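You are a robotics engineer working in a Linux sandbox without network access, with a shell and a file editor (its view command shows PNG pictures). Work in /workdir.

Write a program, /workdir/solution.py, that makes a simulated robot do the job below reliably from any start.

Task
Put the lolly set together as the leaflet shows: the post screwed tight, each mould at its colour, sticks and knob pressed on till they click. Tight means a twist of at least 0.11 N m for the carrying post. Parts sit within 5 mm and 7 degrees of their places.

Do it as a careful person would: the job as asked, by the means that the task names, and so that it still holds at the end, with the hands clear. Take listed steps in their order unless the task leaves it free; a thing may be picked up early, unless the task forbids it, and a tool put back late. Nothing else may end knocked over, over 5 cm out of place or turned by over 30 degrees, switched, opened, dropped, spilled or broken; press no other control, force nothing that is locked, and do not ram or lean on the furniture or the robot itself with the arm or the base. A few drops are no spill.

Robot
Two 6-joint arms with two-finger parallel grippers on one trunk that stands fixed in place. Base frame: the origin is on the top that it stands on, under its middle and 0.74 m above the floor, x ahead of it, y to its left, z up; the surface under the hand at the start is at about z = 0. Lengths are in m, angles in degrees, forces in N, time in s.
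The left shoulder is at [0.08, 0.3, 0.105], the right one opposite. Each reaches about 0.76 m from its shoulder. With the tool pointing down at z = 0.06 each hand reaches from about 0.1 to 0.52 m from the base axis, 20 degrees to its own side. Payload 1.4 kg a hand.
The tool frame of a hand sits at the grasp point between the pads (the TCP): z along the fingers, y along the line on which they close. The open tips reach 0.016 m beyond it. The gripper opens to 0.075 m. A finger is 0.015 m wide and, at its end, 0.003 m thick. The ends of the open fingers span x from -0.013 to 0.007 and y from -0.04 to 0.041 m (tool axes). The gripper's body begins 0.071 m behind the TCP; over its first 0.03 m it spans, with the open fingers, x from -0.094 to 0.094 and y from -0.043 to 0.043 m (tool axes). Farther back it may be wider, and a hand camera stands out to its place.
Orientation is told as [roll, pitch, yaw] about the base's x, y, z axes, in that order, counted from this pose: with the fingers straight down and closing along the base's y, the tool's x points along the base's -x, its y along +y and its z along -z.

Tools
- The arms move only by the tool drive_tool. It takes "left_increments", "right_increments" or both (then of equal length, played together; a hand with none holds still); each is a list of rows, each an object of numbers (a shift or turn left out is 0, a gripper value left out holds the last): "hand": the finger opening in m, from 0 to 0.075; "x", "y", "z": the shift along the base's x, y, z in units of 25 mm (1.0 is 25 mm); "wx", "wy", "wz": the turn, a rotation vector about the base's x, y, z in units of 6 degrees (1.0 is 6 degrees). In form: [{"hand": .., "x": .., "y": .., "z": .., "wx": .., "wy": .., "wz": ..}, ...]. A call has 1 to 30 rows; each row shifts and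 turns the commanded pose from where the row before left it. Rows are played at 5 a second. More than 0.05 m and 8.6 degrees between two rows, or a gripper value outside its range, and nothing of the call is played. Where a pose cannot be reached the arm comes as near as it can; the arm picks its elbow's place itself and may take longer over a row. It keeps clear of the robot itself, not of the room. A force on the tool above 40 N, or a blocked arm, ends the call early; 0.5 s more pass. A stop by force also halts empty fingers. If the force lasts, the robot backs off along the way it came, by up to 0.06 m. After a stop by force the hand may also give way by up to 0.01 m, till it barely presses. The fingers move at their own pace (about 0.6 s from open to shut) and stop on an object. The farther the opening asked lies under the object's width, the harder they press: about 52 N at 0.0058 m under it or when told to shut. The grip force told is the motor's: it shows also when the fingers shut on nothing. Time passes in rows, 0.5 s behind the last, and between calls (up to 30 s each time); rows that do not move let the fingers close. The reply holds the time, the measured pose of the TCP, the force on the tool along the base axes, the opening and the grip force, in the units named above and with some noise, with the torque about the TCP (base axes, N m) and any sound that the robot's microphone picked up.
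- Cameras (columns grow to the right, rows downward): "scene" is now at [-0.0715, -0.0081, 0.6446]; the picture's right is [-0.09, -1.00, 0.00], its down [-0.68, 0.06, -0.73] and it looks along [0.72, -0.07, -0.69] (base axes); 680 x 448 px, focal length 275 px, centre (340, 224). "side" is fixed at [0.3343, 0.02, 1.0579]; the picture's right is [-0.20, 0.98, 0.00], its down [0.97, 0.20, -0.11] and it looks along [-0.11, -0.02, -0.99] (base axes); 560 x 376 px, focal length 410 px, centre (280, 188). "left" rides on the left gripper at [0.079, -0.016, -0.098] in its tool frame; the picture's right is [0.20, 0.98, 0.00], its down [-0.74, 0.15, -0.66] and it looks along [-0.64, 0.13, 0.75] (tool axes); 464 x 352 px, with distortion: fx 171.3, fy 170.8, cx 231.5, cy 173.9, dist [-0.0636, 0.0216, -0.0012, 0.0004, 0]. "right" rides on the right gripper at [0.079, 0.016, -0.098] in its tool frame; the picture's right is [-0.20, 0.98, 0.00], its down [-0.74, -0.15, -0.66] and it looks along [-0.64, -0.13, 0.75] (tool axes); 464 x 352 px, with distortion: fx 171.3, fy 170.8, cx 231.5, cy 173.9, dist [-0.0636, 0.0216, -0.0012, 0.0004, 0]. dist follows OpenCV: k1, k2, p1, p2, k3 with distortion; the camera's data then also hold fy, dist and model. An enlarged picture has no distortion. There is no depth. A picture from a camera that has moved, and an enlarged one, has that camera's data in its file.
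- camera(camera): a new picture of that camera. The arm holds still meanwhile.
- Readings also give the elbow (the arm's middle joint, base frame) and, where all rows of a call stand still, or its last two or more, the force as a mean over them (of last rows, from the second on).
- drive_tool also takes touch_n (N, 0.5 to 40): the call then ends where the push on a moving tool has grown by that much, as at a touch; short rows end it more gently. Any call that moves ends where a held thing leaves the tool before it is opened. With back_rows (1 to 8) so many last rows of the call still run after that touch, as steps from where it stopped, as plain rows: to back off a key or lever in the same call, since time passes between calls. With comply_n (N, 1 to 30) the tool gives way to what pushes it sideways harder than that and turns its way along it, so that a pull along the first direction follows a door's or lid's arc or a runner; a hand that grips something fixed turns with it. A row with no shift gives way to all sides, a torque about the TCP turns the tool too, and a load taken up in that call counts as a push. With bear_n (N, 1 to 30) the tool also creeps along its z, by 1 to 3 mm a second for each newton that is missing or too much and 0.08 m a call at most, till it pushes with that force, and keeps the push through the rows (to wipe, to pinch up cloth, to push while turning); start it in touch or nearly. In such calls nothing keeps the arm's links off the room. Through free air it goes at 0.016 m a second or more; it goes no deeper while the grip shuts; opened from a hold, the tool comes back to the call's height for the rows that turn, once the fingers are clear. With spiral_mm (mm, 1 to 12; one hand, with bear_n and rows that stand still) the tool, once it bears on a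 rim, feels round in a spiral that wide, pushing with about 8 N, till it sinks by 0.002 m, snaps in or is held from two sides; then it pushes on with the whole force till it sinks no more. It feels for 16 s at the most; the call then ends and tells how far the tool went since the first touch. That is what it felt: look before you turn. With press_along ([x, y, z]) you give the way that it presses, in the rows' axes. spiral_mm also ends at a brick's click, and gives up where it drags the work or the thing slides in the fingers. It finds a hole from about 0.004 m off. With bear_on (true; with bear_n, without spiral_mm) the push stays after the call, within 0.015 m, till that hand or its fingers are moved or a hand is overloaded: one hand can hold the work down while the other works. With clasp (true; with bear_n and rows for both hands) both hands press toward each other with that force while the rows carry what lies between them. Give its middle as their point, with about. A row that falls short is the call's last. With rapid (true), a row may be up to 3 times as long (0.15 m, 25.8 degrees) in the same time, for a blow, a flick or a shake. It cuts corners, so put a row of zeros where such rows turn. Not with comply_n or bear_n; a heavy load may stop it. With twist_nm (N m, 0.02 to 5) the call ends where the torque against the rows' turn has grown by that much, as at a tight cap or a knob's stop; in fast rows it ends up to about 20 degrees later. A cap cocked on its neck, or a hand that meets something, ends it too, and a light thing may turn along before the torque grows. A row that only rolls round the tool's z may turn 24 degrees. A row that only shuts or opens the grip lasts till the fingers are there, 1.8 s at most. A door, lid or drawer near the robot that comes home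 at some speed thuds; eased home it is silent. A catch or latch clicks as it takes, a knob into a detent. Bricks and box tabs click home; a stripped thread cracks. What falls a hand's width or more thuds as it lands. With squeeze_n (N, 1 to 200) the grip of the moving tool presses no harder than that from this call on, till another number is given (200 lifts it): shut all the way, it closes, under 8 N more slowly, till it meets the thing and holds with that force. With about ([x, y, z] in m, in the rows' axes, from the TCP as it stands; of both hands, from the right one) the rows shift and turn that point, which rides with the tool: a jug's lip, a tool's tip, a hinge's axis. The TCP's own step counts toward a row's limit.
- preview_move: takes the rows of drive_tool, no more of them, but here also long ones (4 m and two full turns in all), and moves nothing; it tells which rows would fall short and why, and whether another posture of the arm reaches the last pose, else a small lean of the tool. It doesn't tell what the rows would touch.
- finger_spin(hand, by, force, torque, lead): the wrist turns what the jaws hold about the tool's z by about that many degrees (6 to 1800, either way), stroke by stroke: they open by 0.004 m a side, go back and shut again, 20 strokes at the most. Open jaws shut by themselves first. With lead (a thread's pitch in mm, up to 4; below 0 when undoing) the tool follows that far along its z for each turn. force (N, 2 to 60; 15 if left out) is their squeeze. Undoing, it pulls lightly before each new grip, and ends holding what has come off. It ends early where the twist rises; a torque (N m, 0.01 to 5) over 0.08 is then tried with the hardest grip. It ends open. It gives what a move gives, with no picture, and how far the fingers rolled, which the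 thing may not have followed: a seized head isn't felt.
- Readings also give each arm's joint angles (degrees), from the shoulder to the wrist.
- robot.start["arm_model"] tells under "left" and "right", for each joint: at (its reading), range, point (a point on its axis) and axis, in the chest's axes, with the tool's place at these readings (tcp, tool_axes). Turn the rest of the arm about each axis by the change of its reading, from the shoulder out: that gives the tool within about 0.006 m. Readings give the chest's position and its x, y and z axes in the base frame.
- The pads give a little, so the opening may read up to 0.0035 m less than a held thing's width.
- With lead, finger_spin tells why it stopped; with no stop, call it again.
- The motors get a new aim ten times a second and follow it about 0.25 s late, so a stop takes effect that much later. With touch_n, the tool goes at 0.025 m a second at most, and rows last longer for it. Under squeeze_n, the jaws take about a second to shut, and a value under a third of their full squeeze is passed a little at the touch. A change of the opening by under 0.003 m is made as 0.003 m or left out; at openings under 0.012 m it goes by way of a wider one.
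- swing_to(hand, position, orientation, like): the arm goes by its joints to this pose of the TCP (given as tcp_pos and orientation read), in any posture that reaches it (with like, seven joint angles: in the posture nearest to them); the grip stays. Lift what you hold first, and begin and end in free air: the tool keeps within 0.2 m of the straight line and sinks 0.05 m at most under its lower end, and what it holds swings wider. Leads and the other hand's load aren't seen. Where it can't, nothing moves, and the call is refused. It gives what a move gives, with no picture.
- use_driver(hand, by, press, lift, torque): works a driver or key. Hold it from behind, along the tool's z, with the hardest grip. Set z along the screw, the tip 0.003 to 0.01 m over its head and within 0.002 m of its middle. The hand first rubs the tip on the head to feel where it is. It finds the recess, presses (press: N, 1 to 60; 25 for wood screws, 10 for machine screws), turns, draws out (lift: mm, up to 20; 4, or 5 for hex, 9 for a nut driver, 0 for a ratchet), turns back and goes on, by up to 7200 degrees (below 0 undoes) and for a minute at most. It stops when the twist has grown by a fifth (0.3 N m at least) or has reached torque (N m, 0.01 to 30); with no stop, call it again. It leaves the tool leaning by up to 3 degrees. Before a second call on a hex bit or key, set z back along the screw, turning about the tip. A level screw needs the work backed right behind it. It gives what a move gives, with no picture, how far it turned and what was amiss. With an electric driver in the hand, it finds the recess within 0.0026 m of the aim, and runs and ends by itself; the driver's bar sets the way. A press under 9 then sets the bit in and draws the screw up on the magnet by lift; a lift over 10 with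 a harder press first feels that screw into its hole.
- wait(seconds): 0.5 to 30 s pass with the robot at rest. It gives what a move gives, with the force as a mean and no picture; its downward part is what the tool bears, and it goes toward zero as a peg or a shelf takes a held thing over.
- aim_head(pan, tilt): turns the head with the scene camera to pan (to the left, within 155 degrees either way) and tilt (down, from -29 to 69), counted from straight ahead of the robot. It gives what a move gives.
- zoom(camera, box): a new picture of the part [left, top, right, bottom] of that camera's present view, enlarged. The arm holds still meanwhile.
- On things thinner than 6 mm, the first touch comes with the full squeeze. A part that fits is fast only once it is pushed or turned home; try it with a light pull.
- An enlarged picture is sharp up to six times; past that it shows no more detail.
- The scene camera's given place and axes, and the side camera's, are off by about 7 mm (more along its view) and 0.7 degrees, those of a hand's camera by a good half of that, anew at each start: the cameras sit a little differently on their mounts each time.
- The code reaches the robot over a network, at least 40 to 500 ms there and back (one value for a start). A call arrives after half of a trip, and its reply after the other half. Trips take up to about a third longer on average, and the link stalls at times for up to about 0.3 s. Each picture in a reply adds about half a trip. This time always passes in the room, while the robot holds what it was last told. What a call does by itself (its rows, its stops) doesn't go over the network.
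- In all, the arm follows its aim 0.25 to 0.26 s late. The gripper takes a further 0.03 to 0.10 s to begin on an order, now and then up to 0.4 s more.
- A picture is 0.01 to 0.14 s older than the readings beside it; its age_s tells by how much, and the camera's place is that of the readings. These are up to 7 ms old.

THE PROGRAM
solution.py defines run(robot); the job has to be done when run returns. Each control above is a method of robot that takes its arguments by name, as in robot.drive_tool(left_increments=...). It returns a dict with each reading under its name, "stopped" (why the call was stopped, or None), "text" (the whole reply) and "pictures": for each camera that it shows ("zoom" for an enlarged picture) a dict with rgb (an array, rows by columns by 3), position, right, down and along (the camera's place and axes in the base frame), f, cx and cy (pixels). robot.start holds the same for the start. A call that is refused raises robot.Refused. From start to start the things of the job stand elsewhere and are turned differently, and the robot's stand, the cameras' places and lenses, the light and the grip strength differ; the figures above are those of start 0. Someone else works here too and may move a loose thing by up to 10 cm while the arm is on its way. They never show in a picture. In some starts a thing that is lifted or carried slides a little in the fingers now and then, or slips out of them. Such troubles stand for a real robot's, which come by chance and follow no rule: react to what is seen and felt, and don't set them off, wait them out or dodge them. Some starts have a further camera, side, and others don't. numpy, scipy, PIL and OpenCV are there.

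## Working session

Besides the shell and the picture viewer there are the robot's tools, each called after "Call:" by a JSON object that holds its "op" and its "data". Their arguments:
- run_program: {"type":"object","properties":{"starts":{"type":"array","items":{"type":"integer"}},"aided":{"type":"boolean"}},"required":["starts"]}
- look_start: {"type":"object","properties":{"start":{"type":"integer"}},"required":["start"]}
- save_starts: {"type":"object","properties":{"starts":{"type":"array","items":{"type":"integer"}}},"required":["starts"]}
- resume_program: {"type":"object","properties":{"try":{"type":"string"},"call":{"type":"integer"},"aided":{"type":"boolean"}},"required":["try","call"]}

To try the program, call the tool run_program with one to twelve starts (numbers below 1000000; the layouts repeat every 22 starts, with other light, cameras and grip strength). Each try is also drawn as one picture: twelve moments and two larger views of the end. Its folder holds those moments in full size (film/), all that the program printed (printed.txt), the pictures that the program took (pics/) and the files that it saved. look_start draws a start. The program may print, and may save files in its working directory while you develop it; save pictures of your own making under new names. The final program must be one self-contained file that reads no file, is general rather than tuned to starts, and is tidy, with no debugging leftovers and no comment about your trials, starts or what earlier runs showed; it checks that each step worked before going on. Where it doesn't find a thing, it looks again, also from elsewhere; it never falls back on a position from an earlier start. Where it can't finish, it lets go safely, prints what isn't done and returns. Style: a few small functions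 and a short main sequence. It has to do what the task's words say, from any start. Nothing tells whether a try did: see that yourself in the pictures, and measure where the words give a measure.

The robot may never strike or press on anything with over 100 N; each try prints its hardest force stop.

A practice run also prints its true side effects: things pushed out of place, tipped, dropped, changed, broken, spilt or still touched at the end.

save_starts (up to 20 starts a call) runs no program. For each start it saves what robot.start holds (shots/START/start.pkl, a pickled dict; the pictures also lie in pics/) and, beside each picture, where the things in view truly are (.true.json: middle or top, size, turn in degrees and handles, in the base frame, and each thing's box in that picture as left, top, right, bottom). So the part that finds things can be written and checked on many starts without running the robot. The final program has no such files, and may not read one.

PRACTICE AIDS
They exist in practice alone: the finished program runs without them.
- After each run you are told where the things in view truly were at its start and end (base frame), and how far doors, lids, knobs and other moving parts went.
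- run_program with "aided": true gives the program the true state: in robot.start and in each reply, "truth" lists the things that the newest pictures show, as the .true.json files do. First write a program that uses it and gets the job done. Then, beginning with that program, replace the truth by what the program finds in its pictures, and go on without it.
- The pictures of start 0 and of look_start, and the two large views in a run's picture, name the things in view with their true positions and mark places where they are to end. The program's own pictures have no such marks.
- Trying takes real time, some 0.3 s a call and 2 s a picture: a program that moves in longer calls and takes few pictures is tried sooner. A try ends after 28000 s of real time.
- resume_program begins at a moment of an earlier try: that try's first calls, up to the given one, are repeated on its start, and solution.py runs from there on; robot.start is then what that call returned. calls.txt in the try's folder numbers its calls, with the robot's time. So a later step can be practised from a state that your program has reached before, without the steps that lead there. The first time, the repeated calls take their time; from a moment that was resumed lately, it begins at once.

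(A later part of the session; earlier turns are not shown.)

Call:
{"op": "run_program", "data": {"starts": [47,69,91,113,135,77,71,51,45,46,52,60], "aided": true}}

```text
start 47: the program ran to its end; ended at 938 s after 393 calls; force stops 0; side effects: none; picture: runs/028_start47/film.png
truly, at the start (base frame, m): lolly stand middle [0.366, 0.015, 0.023], turned 177.0 degrees; red lolly mould middle [0.392, 0.265, 0.049], turned -94.0 degrees; orange lolly mould middle [0.308, 0.197, 0.049], turned -94.0 degrees; yellow lolly mould middle [0.397, 0.339, 0.049], turned -94.0 degrees; green lolly mould middle [0.312, 0.27, 0.049], turned -94.0 degrees; blue lolly mould middle [0.387, 0.191, 0.049], turned -94.0 degrees; purple lolly mould middle [0.317, 0.344, 0.049], turned -94.0 degrees; carrying post middle [0.45, -0.304, 0.072], turned -88.0 degrees; ball knob middle [0.447, -0.214, 0.056], turned -88.0 degrees; red lolly stick middle [0.246, -0.398, 0.02], turned -11.0 degrees; orange lolly stick middle [0.368, -0.335, 0.056], turned -88.0 degrees; yellow lolly stick middle [0.283, -0.19, 0.056], turned -88.0 degrees; green lolly stick middle [0.365, -0.261, 0.056], turned -88.0 degrees; blue lolly stick middle [0.285, -0.264, 0.056], turned -88.0 degrees; purple lolly stick middle [0.363, -0.187, 0.056], turned -88.0 degrees; tall drainer middle [0.37, -0.261, 0.032], turned -88.0 degrees
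truly, at the end (base frame, m): lolly stand middle [0.366, 0.015, 0.023], turned 177.0 degrees; red lolly mould middle [0.392, 0.265, 0.049], turned -94.0 degrees; orange lolly mould middle [0.307, 0.198, 0.049], turned -96.0 degrees; yellow lolly mould middle [0.397, 0.339, 0.049], turned -94.0 degrees; green lolly mould middle [0.312, 0.271, 0.049], turned -94.0 degrees; blue lolly mould middle [0.387, 0.192, 0.049], turned -94.0 degrees; purple lolly mould middle [0.317, 0.344, 0.049], turned -94.0 degrees; carrying post middle [0.45, -0.304, 0.072], turned -88.0 degrees; ball knob middle [0.447, -0.214, 0.056], turned -88.0 degrees; red lolly stick middle [0.174, 0.159, 0.02], turned 1.0 degrees; orange lolly stick middle [0.368, -0.335, 0.056], turned -88.0 degrees; yellow lolly stick middle [0.283, -0.19, 0.056], turned -88.0 degrees; green lolly stick middle [0.365, -0.261, 0.056], turned -88.0 degrees; blue lolly stick middle [0.285, -0.264, 0.056], turned -88.0 degrees; purple lolly stick middle [0.363, -0.187, 0.056], turned -88.0 degrees; nutcracker lever middle [0.22, -0.584, 0.369], turned to -0.0 degrees (shut 0.0, open 87.0)
truly, parts that move: nutcracker lever turns from 0 (shut) to 87 (open) degrees: -0 at the start, -0 to -0 on the way, -0 at the end
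Not done: post, knob, yellow mould, orange mould, red mould, yellow stick, orange stick, red stick, purple mould, blue mould, green mould, purple stick, blue stick, green stick

start 69: the program ran to its end; ended at 713 s after 294 calls; force stops 6, the hardest at 47 N; side effects: none; picture: runs/028_start69/film.png
truly, at the start (base frame, m): lolly stand middle [0.366, 0.015, 0.023], turned 177.0 degrees; red lolly mould middle [0.392, 0.265, 0.049], turned -94.0 degrees; orange lolly mould middle [0.308, 0.197, 0.049], turned -94.0 degrees; yellow lolly mould middle [0.397, 0.339, 0.049], turned -94.0 degrees; green lolly mould middle [0.312, 0.27, 0.049], turned -94.0 degrees; blue lolly mould middle [0.387, 0.191, 0.049], turned -94.0 degrees; purple lolly mould middle [0.317, 0.344, 0.049], turned -94.0 degrees; carrying post middle [0.45, -0.304, 0.072], turned -88.0 degrees; ball knob middle [0.447, -0.214, 0.056], turned -88.0 degrees; red lolly stick middle [0.246, -0.398, 0.02], turned -11.0 degrees; orange lolly stick middle [0.368, -0.335, 0.056], turned -88.0 degrees; yellow lolly stick middle [0.283, -0.19, 0.056], turned -88.0 degrees; green lolly stick middle [0.365, -0.261, 0.056], turned -88.0 degrees; blue lolly stick middle [0.285, -0.264, 0.056], turned -88.0 degrees; purple lolly stick middle [0.363, -0.187, 0.056], turned -88.0 degrees; tall drainer middle [0.37, -0.261, 0.032], turned -88.0 degrees
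truly, at the end (base frame, m): lolly stand middle [0.366, 0.015, 0.023], turned 177.0 degrees; red lolly mould middle [0.392, 0.265, 0.049], turned -94.0 degrees; orange lolly mould middle [0.308, 0.197, 0.049], turned -94.0 degrees; yellow lolly mould middle [0.397, 0.339, 0.049], turned -94.0 degrees; green lolly mould middle [0.312, 0.27, 0.049], turned -94.0 degrees; blue lolly mould middle [0.387, 0.191, 0.049], turned -94.0 degrees; purple lolly mould middle [0.317, 0.344, 0.049], turned -94.0 degrees; carrying post middle [0.45, -0.304, 0.072], turned -88.0 degrees; ball knob middle [0.447, -0.214, 0.056], turned -88.0 degrees; red lolly stick middle [0.244, -0.419, 0.021], turned 3.0 degrees; orange lolly stick middle [0.368, -0.335, 0.056], turned -88.0 degrees; yellow lolly stick middle [0.283, -0.19, 0.056], turned -88.0 degrees; green lolly stick middle [0.365, -0.261, 0.056], turned -88.0 degrees; blue lolly stick middle [0.285, -0.264, 0.056], turned -88.0 degrees; purple lolly stick middle [0.363, -0.187, 0.056], turned -88.0 degrees; coffee beans jar middle [0.4, -0.54, 0.22], turned 90.0 degrees
truly, parts that move: nutcracker lever turns from 0 (shut) to 87 (open) degrees: -0 at the start, -0 to -0 on the way, -0 at the end
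trouble 1 the right arm was held up: stopped in row 3 (right hand): the force on the tool passed its limit at 43 N (the readings are from after the stop); the commanded pose is now the measured one
trouble 2 the right arm was held up: stopped in row 2 (right hand): the force on the tool passed its limit at 47 N (the readings are from after the stop); the commanded pose is now the measured one
trouble 3 the right arm was held up: stopped in row 3 (right hand): the force on the tool passed its limit at 47 N (the readings are from after the stop); the commanded pose is now the measured one
trouble 5 the right arm was held up: stopped in row 4 (right hand): the force on the tool passed its limit at 43 N (the readings are from after the stop); the commanded pose is now the measured one
trouble 6 the right arm was held up: stopped in row 3 (right hand): the force on the tool passed its limit at 42 N (the readings are from after the stop); the commanded pose is now the measured one
trouble 7 the right arm was held up: stopped in row 3 (right hand): the force on the tool passed its limit at 44 N (the readings are from after the stop); the commanded pose is now the measured one
Not done: post, knob, yellow mould, orange mould, red mould, yellow stick, orange stick, red stick, purple mould, blue mould, green mould, purple stick, blue stick, green stick

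start 91: the program ran to its end; ended at 970 s after 389 calls; force stops 0; side effects: none; picture: runs/028_start91/film.png
truly, at the start (base frame, m): lolly stand middle [0.366, 0.015, 0.023], turned 177.0 degrees; red lolly mould middle [0.392, 0.265, 0.049], turned -94.0 degrees; orange lolly mould middle [0.308, 0.197, 0.049], turned -94.0 degrees; yellow lolly mould middle [0.397, 0.339, 0.049], turned -94.0 degrees; green lolly mould middle [0.312, 0.27, 0.049], turned -94.0 degrees; blue lolly mould middle [0.387, 0.191, 0.049], turned -94.0 degrees; purple lolly mould middle [0.317, 0.344, 0.049], turned -94.0 degrees; carrying post middle [0.45, -0.304, 0.072], turned -88.0 degrees; ball knob middle [0.447, -0.214, 0.056], turned -88.0 degrees; red lolly stick middle [0.246, -0.398, 0.02], turned -11.0 degrees; orange lolly stick middle [0.368, -0.335, 0.056], turned -88.0 degrees; yellow lolly stick middle [0.283, -0.19, 0.056], turned -88.0 degrees; green lolly stick middle [0.365, -0.261, 0.056], turned -88.0 degrees; blue lolly stick middle [0.285, -0.264, 0.056], turned -88.0 degrees; purple lolly stick middle [0.363, -0.187, 0.056], turned -88.0 degrees; tall drainer middle [0.37, -0.261, 0.032], turned -88.0 degrees
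truly, at the end (base frame, m): lolly stand middle [0.366, 0.015, 0.023], turned 177.0 degrees; red lolly mould middle [0.392, 0.265, 0.049], turned -94.0 degrees; orange lolly mould middle [0.308, 0.197, 0.049], turned -94.0 degrees; yellow lolly mould middle [0.397, 0.339, 0.049], turned -94.0 degrees; green lolly mould middle [0.312, 0.27, 0.049], turned -94.0 degrees; blue lolly mould middle [0.387, 0.191, 0.049], turned -94.0 degrees; purple lolly mould middle [0.317, 0.344, 0.049], turned -94.0 degrees; carrying post middle [0.45, -0.304, 0.072], turned -88.0 degrees; ball knob middle [0.447, -0.214, 0.056], turned -88.0 degrees; red lolly stick middle [0.18, 0.202, 0.02], turned -29.0 degrees; orange lolly stick middle [0.368, -0.335, 0.056], turned -88.0 degrees; yellow lolly stick middle [0.283, -0.19, 0.056], turned -88.0 degrees; green lolly stick middle [0.365, -0.261, 0.056], turned -88.0 degrees; blue lolly stick middle [0.285, -0.264, 0.056], turned -88.0 degrees; purple lolly stick middle [0.363, -0.187, 0.056], turned -88.0 degrees; nutcracker lever middle [0.22, -0.584, 0.369], turned to -0.0 degrees (shut 0.0, open 87.0)
truly, parts that move: nutcracker lever turns from 0 (shut) to 87 (open) degrees: -0 at the start, -0 to -0 on the way, -0 at the end
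Not done: post, knob, yellow mould, orange mould, red mould, yellow stick, orange stick, red stick, purple mould, blue mould, green mould, purple stick, blue stick, green stick

start 113: the program ran to its end; ended at 865 s after 395 calls; force stops 0; side effects: none; picture: runs/028_start113/film.png
truly, at the start (base frame, m): lolly stand middle [0.366, 0.015, 0.023], turned 177.0 degrees; red lolly mould middle [0.392, 0.265, 0.049], turned -94.0 degrees; orange lolly mould middle [0.308, 0.197, 0.049], turned -94.0 degrees; yellow lolly mould middle [0.397, 0.339, 0.049], turned -94.0 degrees; green lolly mould middle [0.312, 0.27, 0.049], turned -94.0 degrees; blue lolly mould middle [0.387, 0.191, 0.049], turned -94.0 degrees; purple lolly mould middle [0.317, 0.344, 0.049], turned -94.0 degrees; carrying post middle [0.45, -0.304, 0.072], turned -88.0 degrees; ball knob middle [0.447, -0.214, 0.056], turned -88.0 degrees; red lolly stick middle [0.246, -0.398, 0.02], turned -11.0 degrees; orange lolly stick middle [0.368, -0.335, 0.056], turned -88.0 degrees; yellow lolly stick middle [0.283, -0.19, 0.056], turned -88.0 degrees; green lolly stick middle [0.365, -0.261, 0.056], turned -88.0 degrees; blue lolly stick middle [0.285, -0.264, 0.056], turned -88.0 degrees; purple lolly stick middle [0.363, -0.187, 0.056], turned -88.0 degrees; tall drainer middle [0.37, -0.261, 0.032], turned -88.0 degrees
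truly, at the end (base frame, m): lolly stand middle [0.366, 0.015, 0.023], turned 177.0 degrees; red lolly mould middle [0.392, 0.265, 0.049], turned -94.0 degrees; orange lolly mould middle [0.308, 0.197, 0.049], turned -94.0 degrees; yellow lolly mould middle [0.397, 0.339, 0.049], turned -94.0 degrees; green lolly mould middle [0.312, 0.27, 0.049], turned -94.0 degrees; blue lolly mould middle [0.387, 0.191, 0.049], turned -94.0 degrees; purple lolly mould middle [0.317, 0.344, 0.049], turned -94.0 degrees; carrying post middle [0.45, -0.304, 0.072], turned -88.0 degrees; ball knob middle [0.447, -0.214, 0.056], turned -88.0 degrees; red lolly stick middle [0.182, 0.152, 0.02], turned -30.0 degrees; orange lolly stick middle [0.368, -0.335, 0.056], turned -88.0 degrees; yellow lolly stick middle [0.283, -0.19, 0.056], turned -88.0 degrees; green lolly stick middle [0.365, -0.261, 0.056], turned -88.0 degrees; blue lolly stick middle [0.285, -0.264, 0.056], turned -88.0 degrees; purple lolly stick middle [0.363, -0.187, 0.056], turned -88.0 degrees; nutcracker lever middle [0.22, -0.584, 0.369], turned to -0.0 degrees (shut 0.0, open 87.0)
truly, parts that move: nutcracker lever turns from 0 (shut) to 87 (open) degrees: -0 at the start, -0 to -0 on the way, -0 at the end
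Not done: post, knob, yellow mould, orange mould, red mould, yellow stick, orange stick, red stick, purple mould, blue mould, green mould, purple stick, blue stick, green stick

start 135: the program ran to its end; ended at 966 s after 402 calls; force stops 0; side effects: none; picture: runs/028_start135/film.png
truly, at the start (base frame, m): lolly stand middle [0.366, 0.015, 0.023], turned 177.0 degrees; red lolly mould middle [0.392, 0.265, 0.049], turned -94.0 degrees; orange lolly mould middle [0.308, 0.197, 0.049], turned -94.0 degrees; yellow lolly mould middle [0.397, 0.339, 0.049], turned -94.0 degrees; green lolly mould middle [0.312, 0.27, 0.049], turned -94.0 degrees; blue lolly mould middle [0.387, 0.191, 0.049], turned -94.0 degrees; purple lolly mould middle [0.317, 0.344, 0.049], turned -94.0 degrees; carrying post middle [0.45, -0.304, 0.072], turned -88.0 degrees; ball knob middle [0.447, -0.214, 0.056], turned -88.0 degrees; red lolly stick middle [0.246, -0.398, 0.02], turned -11.0 degrees; orange lolly stick middle [0.368, -0.335, 0.056], turned -88.0 degrees; yellow lolly stick middle [0.283, -0.19, 0.056], turned -88.0 degrees; green lolly stick middle [0.365, -0.261, 0.056], turned -88.0 degrees; blue lolly stick middle [0.285, -0.264, 0.056], turned -88.0 degrees; purple lolly stick middle [0.363, -0.187, 0.056], turned -88.0 degrees; tall drainer middle [0.37, -0.261, 0.032], turned -88.0 degrees
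truly, at the end (base frame, m): lolly stand middle [0.366, 0.015, 0.023], turned 177.0 degrees; red lolly mould middle [0.392, 0.265, 0.049], turned -94.0 degrees; orange lolly mould middle [0.308, 0.197, 0.049], turned -94.0 degrees; yellow lolly mould middle [0.397, 0.339, 0.049], turned -94.0 degrees; green lolly mould middle [0.312, 0.27, 0.049], turned -94.0 degrees; blue lolly mould middle [0.387, 0.191, 0.049], turned -94.0 degrees; purple lolly mould middle [0.317, 0.344, 0.049], turned -94.0 degrees; carrying post middle [0.45, -0.304, 0.072], turned -88.0 degrees; ball knob middle [0.447, -0.214, 0.056], turned -88.0 degrees; red lolly stick middle [0.188, 0.162, 0.02], turned 178.0 degrees; orange lolly stick middle [0.368, -0.335, 0.056], turned -88.0 degrees; yellow lolly stick middle [0.283, -0.19, 0.056], turned -88.0 degrees; green lolly stick middle [0.365, -0.261, 0.056], turned -88.0 degrees; blue lolly stick middle [0.285, -0.264, 0.056], turned -88.0 degrees; purple lolly stick middle [0.363, -0.187, 0.056], turned -88.0 degrees; nutcracker lever middle [0.22, -0.584, 0.369], turned to -0.0 degrees (shut 0.0, open 87.0)
truly, parts that move: nutcracker lever turns from 0 (shut) to 87 (open) degrees: -0 at the start, -0 to -0 on the way, -0 at the end
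solution.py:2146: RuntimeWarning: invalid value encountered in arccos
  log('GRIP',k,'w%.0f'%(o.grip.width*1000),'from',o.hold[:3,3]*1000,'tooltilt %.0f'%tilt_of(cell.things[name]@o.hold@DOWN),'skew %.0f'%np.degrees(np.arccos(abs(o.hold[2,1]))))
Not done: post, knob, yellow mould, orange mould, red mould, yellow stick, orange stick, red stick, purple mould, blue mould, green mould, purple stick, blue stick, green stick

start 77: the program ran to its end; ended at 830 s after 364 calls; force stops 0; side effects: none; picture: runs/028_start77/film.png
truly, at the start (base frame, m): lolly stand middle [0.328, -0.055, 0.023], turned 73.0 degrees; red lolly mould middle [0.35, 0.195, 0.049], turned -90.0 degrees; orange lolly mould middle [0.27, 0.121, 0.049], turned -90.0 degrees; yellow lolly mould middle [0.374, 0.32, 0.044], turned 174.0 degrees; green lolly mould middle [0.224, 0.226, 0.044], turned -98.0 degrees; blue lolly mould middle [0.35, 0.121, 0.049], turned -90.0 degrees; purple lolly mould middle [0.27, 0.269, 0.049], turned -90.0 degrees; carrying post middle [0.398, -0.36, 0.072], turned -90.0 degrees; ball knob middle [0.398, -0.27, 0.056], turned -90.0 degrees; red lolly stick middle [0.16, -0.415, 0.02], turned -111.0 degrees; orange lolly stick middle [0.315, -0.389, 0.056], turned -90.0 degrees; yellow lolly stick middle [0.235, -0.241, 0.056], turned -90.0 degrees; green lolly stick middle [0.315, -0.315, 0.056], turned -90.0 degrees; blue lolly stick middle [0.235, -0.315, 0.056], turned -90.0 degrees; purple lolly stick middle [0.315, -0.241, 0.056], turned -90.0 degrees; tall drainer middle [0.32, -0.315, 0.032], turned -90.0 degrees
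truly, at the end (base frame, m): lolly stand middle [0.328, -0.055, 0.023], turned 73.0 degrees; red lolly mould middle [0.35, 0.195, 0.049], turned -90.0 degrees; orange lolly mould middle [0.27, 0.121, 0.049], turned -90.0 degrees; yellow lolly mould middle [0.374, 0.32, 0.044], turned 174.0 degrees; green lolly mould middle [0.224, 0.226, 0.044], turned -98.0 degrees; blue lolly mould middle [0.35, 0.121, 0.049], turned -90.0 degrees; purple lolly mould middle [0.27, 0.269, 0.049], turned -90.0 degrees; carrying post middle [0.398, -0.36, 0.072], turned -90.0 degrees; ball knob middle [0.398, -0.27, 0.056], turned -90.0 degrees; red lolly stick middle [0.13, 0.041, 0.02], turned 59.0 degrees; orange lolly stick middle [0.315, -0.389, 0.056], turned -90.0 degrees; yellow lolly stick middle [0.235, -0.241, 0.056], turned -90.0 degrees; green lolly stick middle [0.315, -0.315, 0.056], turned -90.0 degrees; blue lolly stick middle [0.235, -0.315, 0.056], turned -90.0 degrees; purple lolly stick middle [0.315, -0.241, 0.056], turned -90.0 degrees; coffee beans jar middle [0.35, -0.59, 0.22], turned 90.0 degrees
truly, parts that move: nutcracker lever turns from 0 (shut) to 87 (open) degrees: -0 at the start, -0 to -0 on the way, -0 at the end
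trouble 0 the right arm does not get where it should
Not done: post, knob, yellow mould, orange mould, red mould, yellow stick, orange stick, red stick, purple mould, blue mould, green mould, purple stick, blue stick, green stick

start 71: the program ran to its end; ended at 659 s after 307 calls; force stops 0; side effects: none; picture: runs/028_start71/film.png
truly, at the start (base frame, m): lolly stand middle [0.326, -0.056, 0.023], turned 4.0 degrees; red lolly mould middle [0.346, 0.169, 0.049], turned -92.0 degrees; orange lolly mould middle [0.263, 0.097, 0.049], turned -92.0 degrees; yellow lolly mould middle [0.348, 0.243, 0.049], turned -92.0 degrees; green lolly mould middle [0.266, 0.171, 0.049], turned -92.0 degrees; blue lolly mould middle [0.343, 0.095, 0.049], turned -92.0 degrees; purple lolly mould middle [0.268, 0.245, 0.049], turned -92.0 degrees; carrying post middle [0.398, -0.36, 0.072], turned -90.0 degrees; ball knob middle [0.398, -0.27, 0.056], turned -90.0 degrees; red lolly stick middle [0.149, -0.414, 0.02], turned -118.0 degrees; orange lolly stick middle [0.315, -0.389, 0.056], turned -90.0 degrees; yellow lolly stick middle [0.235, -0.241, 0.056], turned -90.0 degrees; green lolly stick middle [0.315, -0.315, 0.056], turned -90.0 degrees; blue lolly stick middle [0.235, -0.315, 0.056], turned -90.0 degrees; purple lolly stick middle [0.315, -0.241, 0.056], turned -90.0 degrees; tall drainer middle [0.32, -0.315, 0.032], turned -90.0 degrees
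truly, at the end (base frame, m): lolly stand middle [0.326, -0.056, 0.023], turned 4.0 degrees; red lolly mould middle [0.346, 0.169, 0.049], turned -92.0 degrees; orange lolly mould middle [0.263, 0.097, 0.049], turned -92.0 degrees; yellow lolly mould middle [0.348, 0.243, 0.049], turned -92.0 degrees; green lolly mould middle [0.266, 0.171, 0.049], turned -92.0 degrees; blue lolly mould middle [0.343, 0.095, 0.049], turned -92.0 degrees; purple lolly mould middle [0.268, 0.245, 0.049], turned -92.0 degrees; carrying post middle [0.398, -0.36, 0.072], turned -90.0 degrees; ball knob middle [0.398, -0.27, 0.056], turned -90.0 degrees; red lolly stick middle [0.151, 0.122, 0.02], turned 59.0 degrees; orange lolly stick middle [0.315, -0.389, 0.056], turned -90.0 degrees; yellow lolly stick middle [0.235, -0.241, 0.056], turned -90.0 degrees; green lolly stick middle [0.315, -0.315, 0.056], turned -90.0 degrees; blue lolly stick middle [0.235, -0.315, 0.056], turned -90.0 degrees; purple lolly stick middle [0.315, -0.241, 0.056], turned -90.0 degrees; coffee beans jar middle [0.35, -0.59, 0.22], turned 90.0 degrees
trouble 1 there is no way to take the red stick anywhere
solution.py:2146: RuntimeWarning: invalid value encountered in arccos
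  log('GRIP',k,'w%.0f'%(o.grip.width*1000),'from',o.hold[:3,3]*1000,'tooltilt %.0f'%tilt_of(cell.things[name]@o.hold@DOWN),'skew %.0f'%np.degrees(np.arccos(abs(o.hold[2,1]))))
trouble 6 there is no way to take the red stick anywhere
trouble 7 there is no way to take the red stick anywhere
Not done: post, knob, yellow mould, orange mould, red mould, yellow stick, orange stick, red stick, purple mould, blue mould, green mould, purple stick, blue stick, green stick

start 51: the program ran to its end; ended at 942 s after 433 calls; force stops 0; side effects: none; picture: runs/028_start51/film.png
truly, at the start (base frame, m): lolly stand middle [0.311, -0.021, 0.023], turned -175.0 degrees; red lolly mould middle [0.388, 0.226, 0.049], turned -80.0 degrees; orange lolly mould middle [0.322, 0.139, 0.049], turned -80.0 degrees; yellow lolly mould middle [0.374, 0.299, 0.049], turned -80.0 degrees; green lolly mould middle [0.309, 0.212, 0.049], turned -80.0 degrees; blue lolly mould middle [0.401, 0.153, 0.049], turned -80.0 degrees; purple lolly mould middle [0.275, 0.37, 0.044], turned -52.0 degrees; carrying post middle [0.426, -0.329, 0.072], turned -99.0 degrees; ball knob middle [0.44, -0.24, 0.056], turned -99.0 degrees; red lolly stick middle [0.261, -0.334, 0.056], turned -99.0 degrees; orange lolly stick middle [0.34, -0.346, 0.056], turned -99.0 degrees; yellow lolly stick middle [0.283, -0.187, 0.056], turned -99.0 degrees; green lolly stick middle [0.351, -0.272, 0.056], turned -99.0 degrees; blue lolly stick middle [0.272, -0.261, 0.056], turned -99.0 degrees; purple lolly stick middle [0.362, -0.199, 0.056], turned -99.0 degrees; tall drainer middle [0.356, -0.273, 0.032], turned -99.0 degrees
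truly, at the end (base frame, m): lolly stand middle [0.311, -0.021, 0.023], turned -175.0 degrees; red lolly mould middle [0.388, 0.226, 0.049], turned -80.0 degrees; orange lolly mould middle [0.322, 0.139, 0.049], turned -80.0 degrees; yellow lolly mould middle [0.374, 0.299, 0.049], turned -80.0 degrees; green lolly mould middle [0.309, 0.212, 0.049], turned -80.0 degrees; blue lolly mould middle [0.401, 0.153, 0.049], turned -80.0 degrees; purple lolly mould middle [0.275, 0.37, 0.044], turned -52.0 degrees; carrying post middle [0.568, -0.448, -0.025], turned 134.0 degrees; ball knob middle [0.439, -0.24, 0.056], turned -99.0 degrees; red lolly stick middle [0.261, -0.334, 0.056], turned -99.0 degrees; orange lolly stick middle [0.34, -0.346, 0.056], turned -99.0 degrees; yellow lolly stick middle [0.283, -0.187, 0.056], turned -99.0 degrees; green lolly stick middle [0.351, -0.272, 0.056], turned -99.0 degrees; blue lolly stick middle [0.272, -0.26, 0.056], turned -99.0 degrees; purple lolly stick middle [0.362, -0.199, 0.056], turned -99.0 degrees; coffee beans jar middle [0.4, -0.54, 0.22], turned 90.0 degrees
drop post
again dropped
again there is no way to take the post anywhere
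again the post is nowhere to be seen
again the post is nowhere to be seen
again the post is nowhere to be seen
again the post is nowhere to be seen
again there is no way to take the post anywhere
again there is no way to take the post anywhere
again there is no way to take the post anywhere
again there is no way to take the post anywhere
again there is no way to take the post anywhere
again there is no way to take the post anywhere
Not done: post, knob, yellow mould, orange mould, red mould, yellow stick, orange stick, red stick, purple mould, blue mould, green mould, purple stick, blue stick, green stick

start 45: the program ran to its end; ended at 1433 s after 828 calls; force stops 0; side effects: none; picture: runs/028_start45/film.png
truly, at the start (base frame, m): lolly stand middle [0.388, -0.01, 0.023], turned 101.0 degrees; red lolly mould middle [0.401, 0.262, 0.049], turned -94.0 degrees; orange lolly mould middle [0.316, 0.193, 0.049], turned -94.0 degrees; yellow lolly mould middle [0.405, 0.336, 0.049], turned -94.0 degrees; green lolly mould middle [0.321, 0.267, 0.049], turned -94.0 degrees; blue lolly mould middle [0.396, 0.188, 0.049], turned -94.0 degrees; purple lolly mould middle [0.325, 0.341, 0.049], turned -94.0 degrees; carrying post middle [0.439, -0.333, 0.072], turned -91.0 degrees; ball knob middle [0.441, -0.243, 0.056], turned -91.0 degrees; red lolly stick middle [0.276, -0.359, 0.056], turned -91.0 degrees; orange lolly stick middle [0.356, -0.361, 0.056], turned -91.0 degrees; yellow lolly stick middle [0.279, -0.211, 0.056], turned -91.0 degrees; green lolly stick middle [0.357, -0.287, 0.056], turned -91.0 degrees; blue lolly stick middle [0.277, -0.285, 0.056], turned -91.0 degrees; purple lolly stick middle [0.359, -0.213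, 0.056], turned -91.0 degrees; tall drainer middle [0.362, -0.287, 0.032], turned -91.0 degrees
truly, at the end (base frame, m): lolly stand middle [0.388, -0.01, 0.023], turned 101.0 degrees; red lolly mould middle [0.401, 0.262, 0.049], turned -94.0 degrees; orange lolly mould middle [0.316, 0.193, 0.049], turned -94.0 degrees; yellow lolly mould middle [0.405, 0.336, 0.049], turned -94.0 degrees; green lolly mould middle [0.321, 0.267, 0.049], turned -94.0 degrees; blue lolly mould middle [0.396, 0.188, 0.049], turned -94.0 degrees; purple lolly mould middle [0.325, 0.341, 0.049], turned -94.0 degrees; carrying post middle [0.412, -0.099, 0.102], turned -80.0 degrees; ball knob middle [0.441, -0.243, 0.056], turned -91.0 degrees; red lolly stick middle [0.276, -0.359, 0.056], turned -91.0 degrees; orange lolly stick middle [0.356, -0.361, 0.056], turned -91.0 degrees; yellow lolly stick middle [0.278, -0.211, 0.056], turned -91.0 degrees; green lolly stick middle [0.357, -0.287, 0.056], turned -91.0 degrees; blue lolly stick middle [0.277, -0.285, 0.056], turned -91.0 degrees; purple lolly stick middle [0.358, -0.213, 0.056], turned -91.0 degrees; coffee beans jar middle [0.4, -0.54, 0.22], turned 90.0 degrees
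drop post
again dropped
again the post is nowhere to be seen
again the post is nowhere to be seen
again the post is nowhere to be seen
again the post is nowhere to be seen
again the post is nowhere to be seen
again the post is nowhere to be seen
again the post is nowhere to be seen
again the post is nowhere to be seen
again the post is nowhere to be seen
again the post is nowhere to be seen
again the post is nowhere to be seen
Not done: post, knob, yellow mould, orange mould, red mould, yellow stick, orange stick, red stick, purple mould, blue mould, green mould, purple stick, blue stick, green stick

start 46: the program ran to its end; ended at 372 s after 155 calls; force stops 0; side effects: none; picture: runs/028_start46/film.png
truly, at the start (base frame, m): lolly stand middle [0.315, -0.048, 0.023], turned 2.0 degrees; red lolly mould middle [0.389, 0.264, 0.049], turned -91.0 degrees; orange lolly mould middle [0.309, 0.191, 0.049], turned -91.0 degrees; yellow lolly mould middle [0.39, 0.338, 0.049], turned -91.0 degrees; green lolly mould middle [0.309, 0.265, 0.049], turned -91.0 degrees; blue lolly mould middle [0.388, 0.19, 0.049], turned -91.0 degrees; purple lolly mould middle [0.31, 0.339, 0.049], turned -91.0 degrees; carrying post middle [0.438, -0.313, 0.072], turned -97.0 degrees; ball knob middle [0.446, -0.224, 0.056], turned -96.0 degrees; red lolly stick middle [0.273, -0.327, 0.056], turned -96.0 degrees; orange lolly stick middle [0.352, -0.335, 0.056], turned -96.0 degrees; yellow lolly stick middle [0.287, -0.18, 0.056], turned -96.0 degrees; green lolly stick middle [0.359, -0.261, 0.056], turned -96.0 degrees; blue lolly stick middle [0.28, -0.253, 0.056], turned -96.0 degrees; purple lolly stick middle [0.367, -0.187, 0.056], turned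 -96.0 degrees; tall drainer middle [0.364, -0.262, 0.032], turned -96.0 degrees
truly, at the end (base frame, m): lolly stand middle [0.315, -0.048, 0.023], turned 2.0 degrees; red lolly mould middle [0.389, 0.264, 0.049], turned -91.0 degrees; orange lolly mould middle [0.309, 0.191, 0.049], turned -91.0 degrees; yellow lolly mould middle [0.39, 0.338, 0.049], turned -91.0 degrees; green lolly mould middle [0.309, 0.265, 0.049], turned -91.0 degrees; blue lolly mould middle [0.388, 0.19, 0.049], turned -91.0 degrees; purple lolly mould middle [0.31, 0.339, 0.049], turned -91.0 degrees; carrying post middle [0.522, -0.155, 0.011], turned -120.0 degrees; ball knob middle [0.446, -0.224, 0.056], turned -96.0 degrees; red lolly stick middle [0.272, -0.327, 0.056], turned -96.0 degrees; orange lolly stick middle [0.352, -0.335, 0.056], turned -96.0 degrees; yellow lolly stick middle [0.287, -0.18, 0.056], turned -96.0 degrees; green lolly stick middle [0.359, -0.261, 0.056], turned -96.0 degrees; blue lolly stick middle [0.28, -0.253, 0.056], turned -96.0 degrees; purple lolly stick middle [0.366, -0.187, 0.056], turned -96.0 degrees; coffee beans jar middle [0.4, -0.54, 0.22], turned 90.0 degrees
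drop post
again dropped
again there is no way to take the post anywhere
again there is no way to take the post anywhere
again there is no way to take the post anywhere
again there is no way to take the post anywhere
again there is no way to take the post anywhere
again there is no way to take the post anywhere
again there is no way to take the post anywhere
again there is no way to take the post anywhere
again there is no way to take the post anywhere
again there is no way to take the post anywhere
again there is no way to take the post anywhere
Not done: post, knob, yellow mould, orange mould, red mould, yellow stick, orange stick, red stick, purple mould, blue mould, green mould, purple stick, blue stick, green stick

start 52: the program ran to its end; ended at 497 s after 176 calls; force stops 0; side effects: none; picture: runs/028_start52/film.png
truly, at the start (base frame, m): lolly stand middle [0.338, 0.002, 0.023], turned -91.0 degrees; red lolly mould middle [0.4, 0.245, 0.049], turned -90.0 degrees; orange lolly mould middle [0.32, 0.171, 0.049], turned -90.0 degrees; yellow lolly mould middle [0.4, 0.319, 0.049], turned -90.0 degrees; green lolly mould middle [0.32, 0.245, 0.049], turned -90.0 degrees; blue lolly mould middle [0.4, 0.171, 0.049], turned -90.0 degrees; purple lolly mould middle [0.276, 0.365, 0.044], turned 68.0 degrees; carrying post middle [0.427, -0.324, 0.072], turned -100.0 degrees; ball knob middle [0.443, -0.236, 0.056], turned -100.0 degrees; red lolly stick middle [0.262, -0.324, 0.056], turned -100.0 degrees; orange lolly stick middle [0.341, -0.338, 0.056], turned -100.0 degrees; yellow lolly stick middle [0.288, -0.178, 0.056], turned -100.0 degrees; green lolly stick middle [0.354, -0.265, 0.056], turned -100.0 degrees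; blue lolly stick middle [0.275, -0.251, 0.056], turned -100.0 degrees; purple lolly stick middle [0.367, -0.192, 0.056], turned -100.0 degrees; tall drainer middle [0.359, -0.266, 0.032], turned -100.0 degrees
truly, at the end (base frame, m): lolly stand middle [0.338, 0.002, 0.023], turned -91.0 degrees; red lolly mould middle [0.4, 0.245, 0.049], turned -90.0 degrees; orange lolly mould middle [0.32, 0.171, 0.049], turned -90.0 degrees; yellow lolly mould middle [0.4, 0.319, 0.049], turned -90.0 degrees; green lolly mould middle [0.32, 0.245, 0.049], turned -90.0 degrees; blue lolly mould middle [0.4, 0.171, 0.049], turned -90.0 degrees; purple lolly mould middle [0.276, 0.365, 0.044], turned 68.0 degrees; carrying post middle [0.312, -0.13, 0.011], turned 81.0 degrees; ball knob middle [0.443, -0.236, 0.056], turned -100.0 degrees; red lolly stick middle [0.262, -0.324, 0.056], turned -100.0 degrees; orange lolly stick middle [0.34, -0.338, 0.056], turned -100.0 degrees; yellow lolly stick middle [0.288, -0.178, 0.056], turned -100.0 degrees; green lolly stick middle [0.354, -0.265, 0.056], turned -100.0 degrees; blue lolly stick middle [0.275, -0.251, 0.056], turned -100.0 degrees; purple lolly stick middle [0.367, -0.192, 0.056], turned -100.0 degrees; nutcracker lever middle [0.22, -0.584, 0.369], turned to -0.0 degrees (shut 0.0, open 87.0)
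truly, parts that move: nutcracker lever turns from 0 (shut) to 87 (open) degrees: -0 at the start, -0 to -0 on the way, -0 at the end
drop post
again dropped
again there is no way to take the post anywhere
again there is no way to take the post anywhere
again there is no way to take the post anywhere
again there is no way to take the post anywhere
again there is no way to take the post anywhere
again there is no way to take the post anywhere
again there is no way to take the post anywhere
again there is no way to take the post anywhere
again there is no way to take the post anywhere
again there is no way to take the post anywhere
again there is no way to take the post anywhere
Not done: post, knob, yellow mould, orange mould, red mould, yellow stick, orange stick, red stick, purple mould, blue mould, green mould, purple stick, blue stick, green stick

start 60: the program ran to its end; ended at 636 s after 214 calls; force stops 0; side effects: none; picture: runs/028_start60/film.png
truly, at the start (base frame, m): lolly stand middle [0.334, -0.007, 0.023], turned -148.0 degrees; red lolly mould middle [0.4, 0.245, 0.049], turned -90.0 degrees; orange lolly mould middle [0.32, 0.171, 0.049], turned -90.0 degrees; yellow lolly mould middle [0.4, 0.319, 0.049], turned -90.0 degrees; green lolly mould middle [0.32, 0.245, 0.049], turned -90.0 degrees; blue lolly mould middle [0.4, 0.171, 0.049], turned -90.0 degrees; purple lolly mould middle [0.32, 0.319, 0.049], turned -90.0 degrees; carrying post middle [0.436, -0.308, 0.072], turned -94.0 degrees; ball knob middle [0.442, -0.218, 0.056], turned -94.0 degrees; red lolly stick middle [0.271, -0.326, 0.056], turned -94.0 degrees; orange lolly stick middle [0.351, -0.331, 0.056], turned -94.0 degrees; yellow lolly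 stick middle [0.282, -0.178, 0.056], turned -94.0 degrees; green lolly stick middle [0.356, -0.258, 0.056], turned -94.0 degrees; blue lolly stick middle [0.277, -0.252, 0.056], turned -94.0 degrees; purple lolly stick middle [0.362, -0.184, 0.056], turned -94.0 degrees; tall drainer middle [0.361, -0.258, 0.032], turned -94.0 degrees
truly, at the end (base frame, m): lolly stand middle [0.334, -0.007, 0.023], turned -148.0 degrees; red lolly mould middle [0.4, 0.245, 0.049], turned -90.0 degrees; orange lolly mould middle [0.32, 0.171, 0.049], turned -90.0 degrees; yellow lolly mould middle [0.4, 0.319, 0.049], turned -90.0 degrees; green lolly mould middle [0.32, 0.245, 0.049], turned -90.0 degrees; blue lolly mould middle [0.4, 0.171, 0.049], turned -90.0 degrees; purple lolly mould middle [0.32, 0.319, 0.049], turned -90.0 degrees; carrying post middle [0.403, -0.234, 0.066], turned 9.0 degrees; ball knob middle [0.442, -0.218, 0.056], turned -94.0 degrees; red lolly stick middle [0.271, -0.326, 0.056], turned -94.0 degrees; orange lolly stick middle [0.351, -0.331, 0.056], turned -94.0 degrees; yellow lolly stick middle [0.282, -0.178, 0.056], turned -94.0 degrees; green lolly stick middle [0.356, -0.258, 0.056], turned -95.0 degrees; blue lolly stick middle [0.276, -0.252, 0.056], turned -94.0 degrees; purple lolly stick middle [0.361, -0.183, 0.056], turned -94.0 degrees; coffee beans jar middle [0.4, -0.54, 0.22], turned 90.0 degrees
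drop post
again dropped
again there is no way to take the post anywhere
again there is no way to take the post anywhere
again there is no way to take the post anywhere
again there is no way to take the post anywhere
again there is no way to take the post anywhere
again there is no way to take the post anywhere
again there is no way to take the post anywhere
again there is no way to take the post anywhere
again there is no way to take the post anywhere
again there is no way to take the post anywhere
again there is no way to take the post anywhere
Not done: post, knob, yellow mould, orange mould, red mould, yellow stick, orange stick, red stick, purple mould, blue mould, green mould, purple stick, blue stick, green stick
```

```bash
cd /workdir; wc -l src/*.py; cat build.sh; ls runs | tail -30
```

```text
   191 src/arm.py
    85 src/calibrate.py
   108 src/cell.py
    38 src/devkit.py
    38 src/exp1.py
    33 src/exp10.py
    49 src/exp11.py
    25 src/exp12.py
    21 src/exp13.py
    53 src/exp14.py
    36 src/exp2.py
    34 src/exp3.py
    12 src/exp4.py
    14 src/exp5.py
    29 src/exp6.py
    27 src/exp7.py
    39 src/exp8.py
    15 src/exp9.py
    38 src/expbase.py
    64 src/expkit.py
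   239 src/fit.py
    85 src/grips.py
   140 src/kin.py
   125 src/main.py
   281 src/plan.py
   116 src/room.py
   296 src/skills.py
   298 src/survey.py
    58 src/things.py
  2587 total
#!/bin/bash
# usage: build.sh exp6  -> library + dev kit + experiment
cd /workdir; cat src/kin.py src/fit.py src/things.py src/arm.py src/room.py src/grips.py src/cell.py src/survey.py src/calibrate.py src/plan.py src/skills.py $(for f in "$@"; do echo src/$f.py; done) > solution.py; python -m py_compile solution.py
025_start33
025_start34
025_start35
025_start36
025_start44
026_start10
027_start28
027_start37
027_start39
027_start41
027_start42
027_start43
027_start47
027_start49
027_start51
027_start55
027_start57
027_start58
028_start113
028_start135
028_start45
028_start46
028_start47
028_start51
028_start52
028_start60
028_start69
028_start71
028_start77
028_start91
```

```bash
cd /workdir; for s in 69 77 71; do echo "== $s"; grep -n "GRIP\|closed\|TROUBLE\|DROP\|STOP" runs/028_start$s/log.txt | cut -c1-220 | head -50; done
```

```text
== 69
54: 189.5 #108 GRIP 0 w12 from [-17.59  29.38  -0.47] tooltilt 26 skew 36
61: 216.0 #118   closed w0.0
108: 317.7 #158 GRIP 1 w12 from [ 4.37 29.14 -1.38] tooltilt 12 skew 21
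112: 343.6 #164 TROUBLE in take the right arm was held up: stopped in row 3 (right hand): the force on the tool passed its limit at 43 N (the readings are from after the stop); the commanded pose is now the measured one
126: 351.9 #169 GRIP 2 w12 from [ 4.37 29.14 -1.38] tooltilt 12 skew 21
130: 376.9 #174 TROUBLE in take the right arm was held up: stopped in row 2 (right hand): the force on the tool passed its limit at 47 N (the readings are from after the stop); the commanded pose is now the measured one
144: 386.4 #179 GRIP 3 w12 from [ 4.37 29.14 -1.38] tooltilt 12 skew 21
148: 410.5 #184 TROUBLE in take the right arm was held up: stopped in row 3 (right hand): the force on the tool passed its limit at 47 N (the readings are from after the stop); the commanded pose is now the measured one
162: 419.1 #189 GRIP 4 w12 from [ 4.37 29.14 -1.38] tooltilt 12 skew 21
175: 464.8 #203   closed w0.0
227: 587.5 #255 GRIP 5 w11 from [  0.     6.94 -47.07] tooltilt 20 skew 90
232: 624.9 #265 TROUBLE in take the right arm was held up: stopped in row 4 (right hand): the force on the tool passed its limit at 43 N (the readings are from after the stop); the commanded pose is now the measured one
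247: 635.7 #270 GRIP 6 w11 from [  0.     6.94 -47.07] tooltilt 20 skew 90
251: 663.4 #277 TROUBLE in take the right arm was held up: stopped in row 3 (right hand): the force on the tool passed its limit at 42 N (the readings are from after the stop); the commanded pose is now the measured one
266: 674.0 #282 GRIP 7 w11 from [  0.     6.94 -47.07] tooltilt 20 skew 90
270: 702.0 #289 TROUBLE in take the right arm was held up: stopped in row 3 (right hand): the force on the tool passed its limit at 44 N (the readings are from after the stop); the commanded pose is now the measured one
== 77
59: 228.1 #120 GRIP 0 w11 from [  1.27   9.06 -41.47] tooltilt 23 skew 67
71: 254.7 #133 TROUBLE in take the right arm does not get where it should
85: 273.3 #140 GRIP 1 w12 from [-12.08  29.4   -0.43] tooltilt 22 skew 14
92: 302.4 #150   closed w3.2
117: 362.4 #173 GRIP 2 w12 from [-11.33  29.84   0.47] tooltilt 17 skew 20
124: 386.8 #183   closed w3.2
149: 442.0 #205 GRIP 3 w12 from [-12.09  29.41  -0.38] tooltilt 20 skew 14
156: 465.7 #215   closed w3.2
181: 523.8 #238 GRIP 4 w12 from [-24.32  26.61  -1.2 ] tooltilt 39 skew 21
188: 549.0 #248   closed w3.2
213: 597.0 #268 GRIP 5 w12 from [-17.35  29.71   2.42] tooltilt 34 skew 15
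220: 616.4 #277   closed w3.0
246: 665.7 #298 GRIP 6 w12 from [-17.35  29.71   2.4 ] tooltilt 34 skew 15
253: 686.8 #307   closed w2.5
278: 737.6 #328 GRIP 7 w12 from [-6.54 29.3   1.33] tooltilt 21 skew 8
285: 761.0 #338   closed w3.0
== 71
59: 211.5 #118 GRIP 0 w11 from [  1.53  -0.45 -38.34] tooltilt 28 skew 67
66: 246.1 #132   closed w9.7
91: 308.2 #158 TROUBLE in best_detour there is no way to take the red stick anywhere
107: 321.0 #163 GRIP 2 w12 from [18.12 28.96 -0.87] tooltilt 29 skew 20
114: 348.2 #173   closed w2.7
140: 397.6 #194 GRIP 3 w12 from [-1.  28.   1.5] tooltilt 18 skew nan
147: 427.7 #206   closed w3.0
172: 478.7 #228 GRIP 4 w12 from [-11.88  29.73   1.5 ] tooltilt 26 skew 0
179: 506.4 #241   closed w3.0
205: 569.6 #267 GRIP 5 w12 from [-6.19 29.2  -0.14] tooltilt 11 skew 12
212: 587.0 #276   closed w3.2
235: 643.9 #300 TROUBLE in best_detour there is no way to take the red stick anywhere
250: 657.5 #305 TROUBLE in best_detour there is no way to take the red stick anywhere
```

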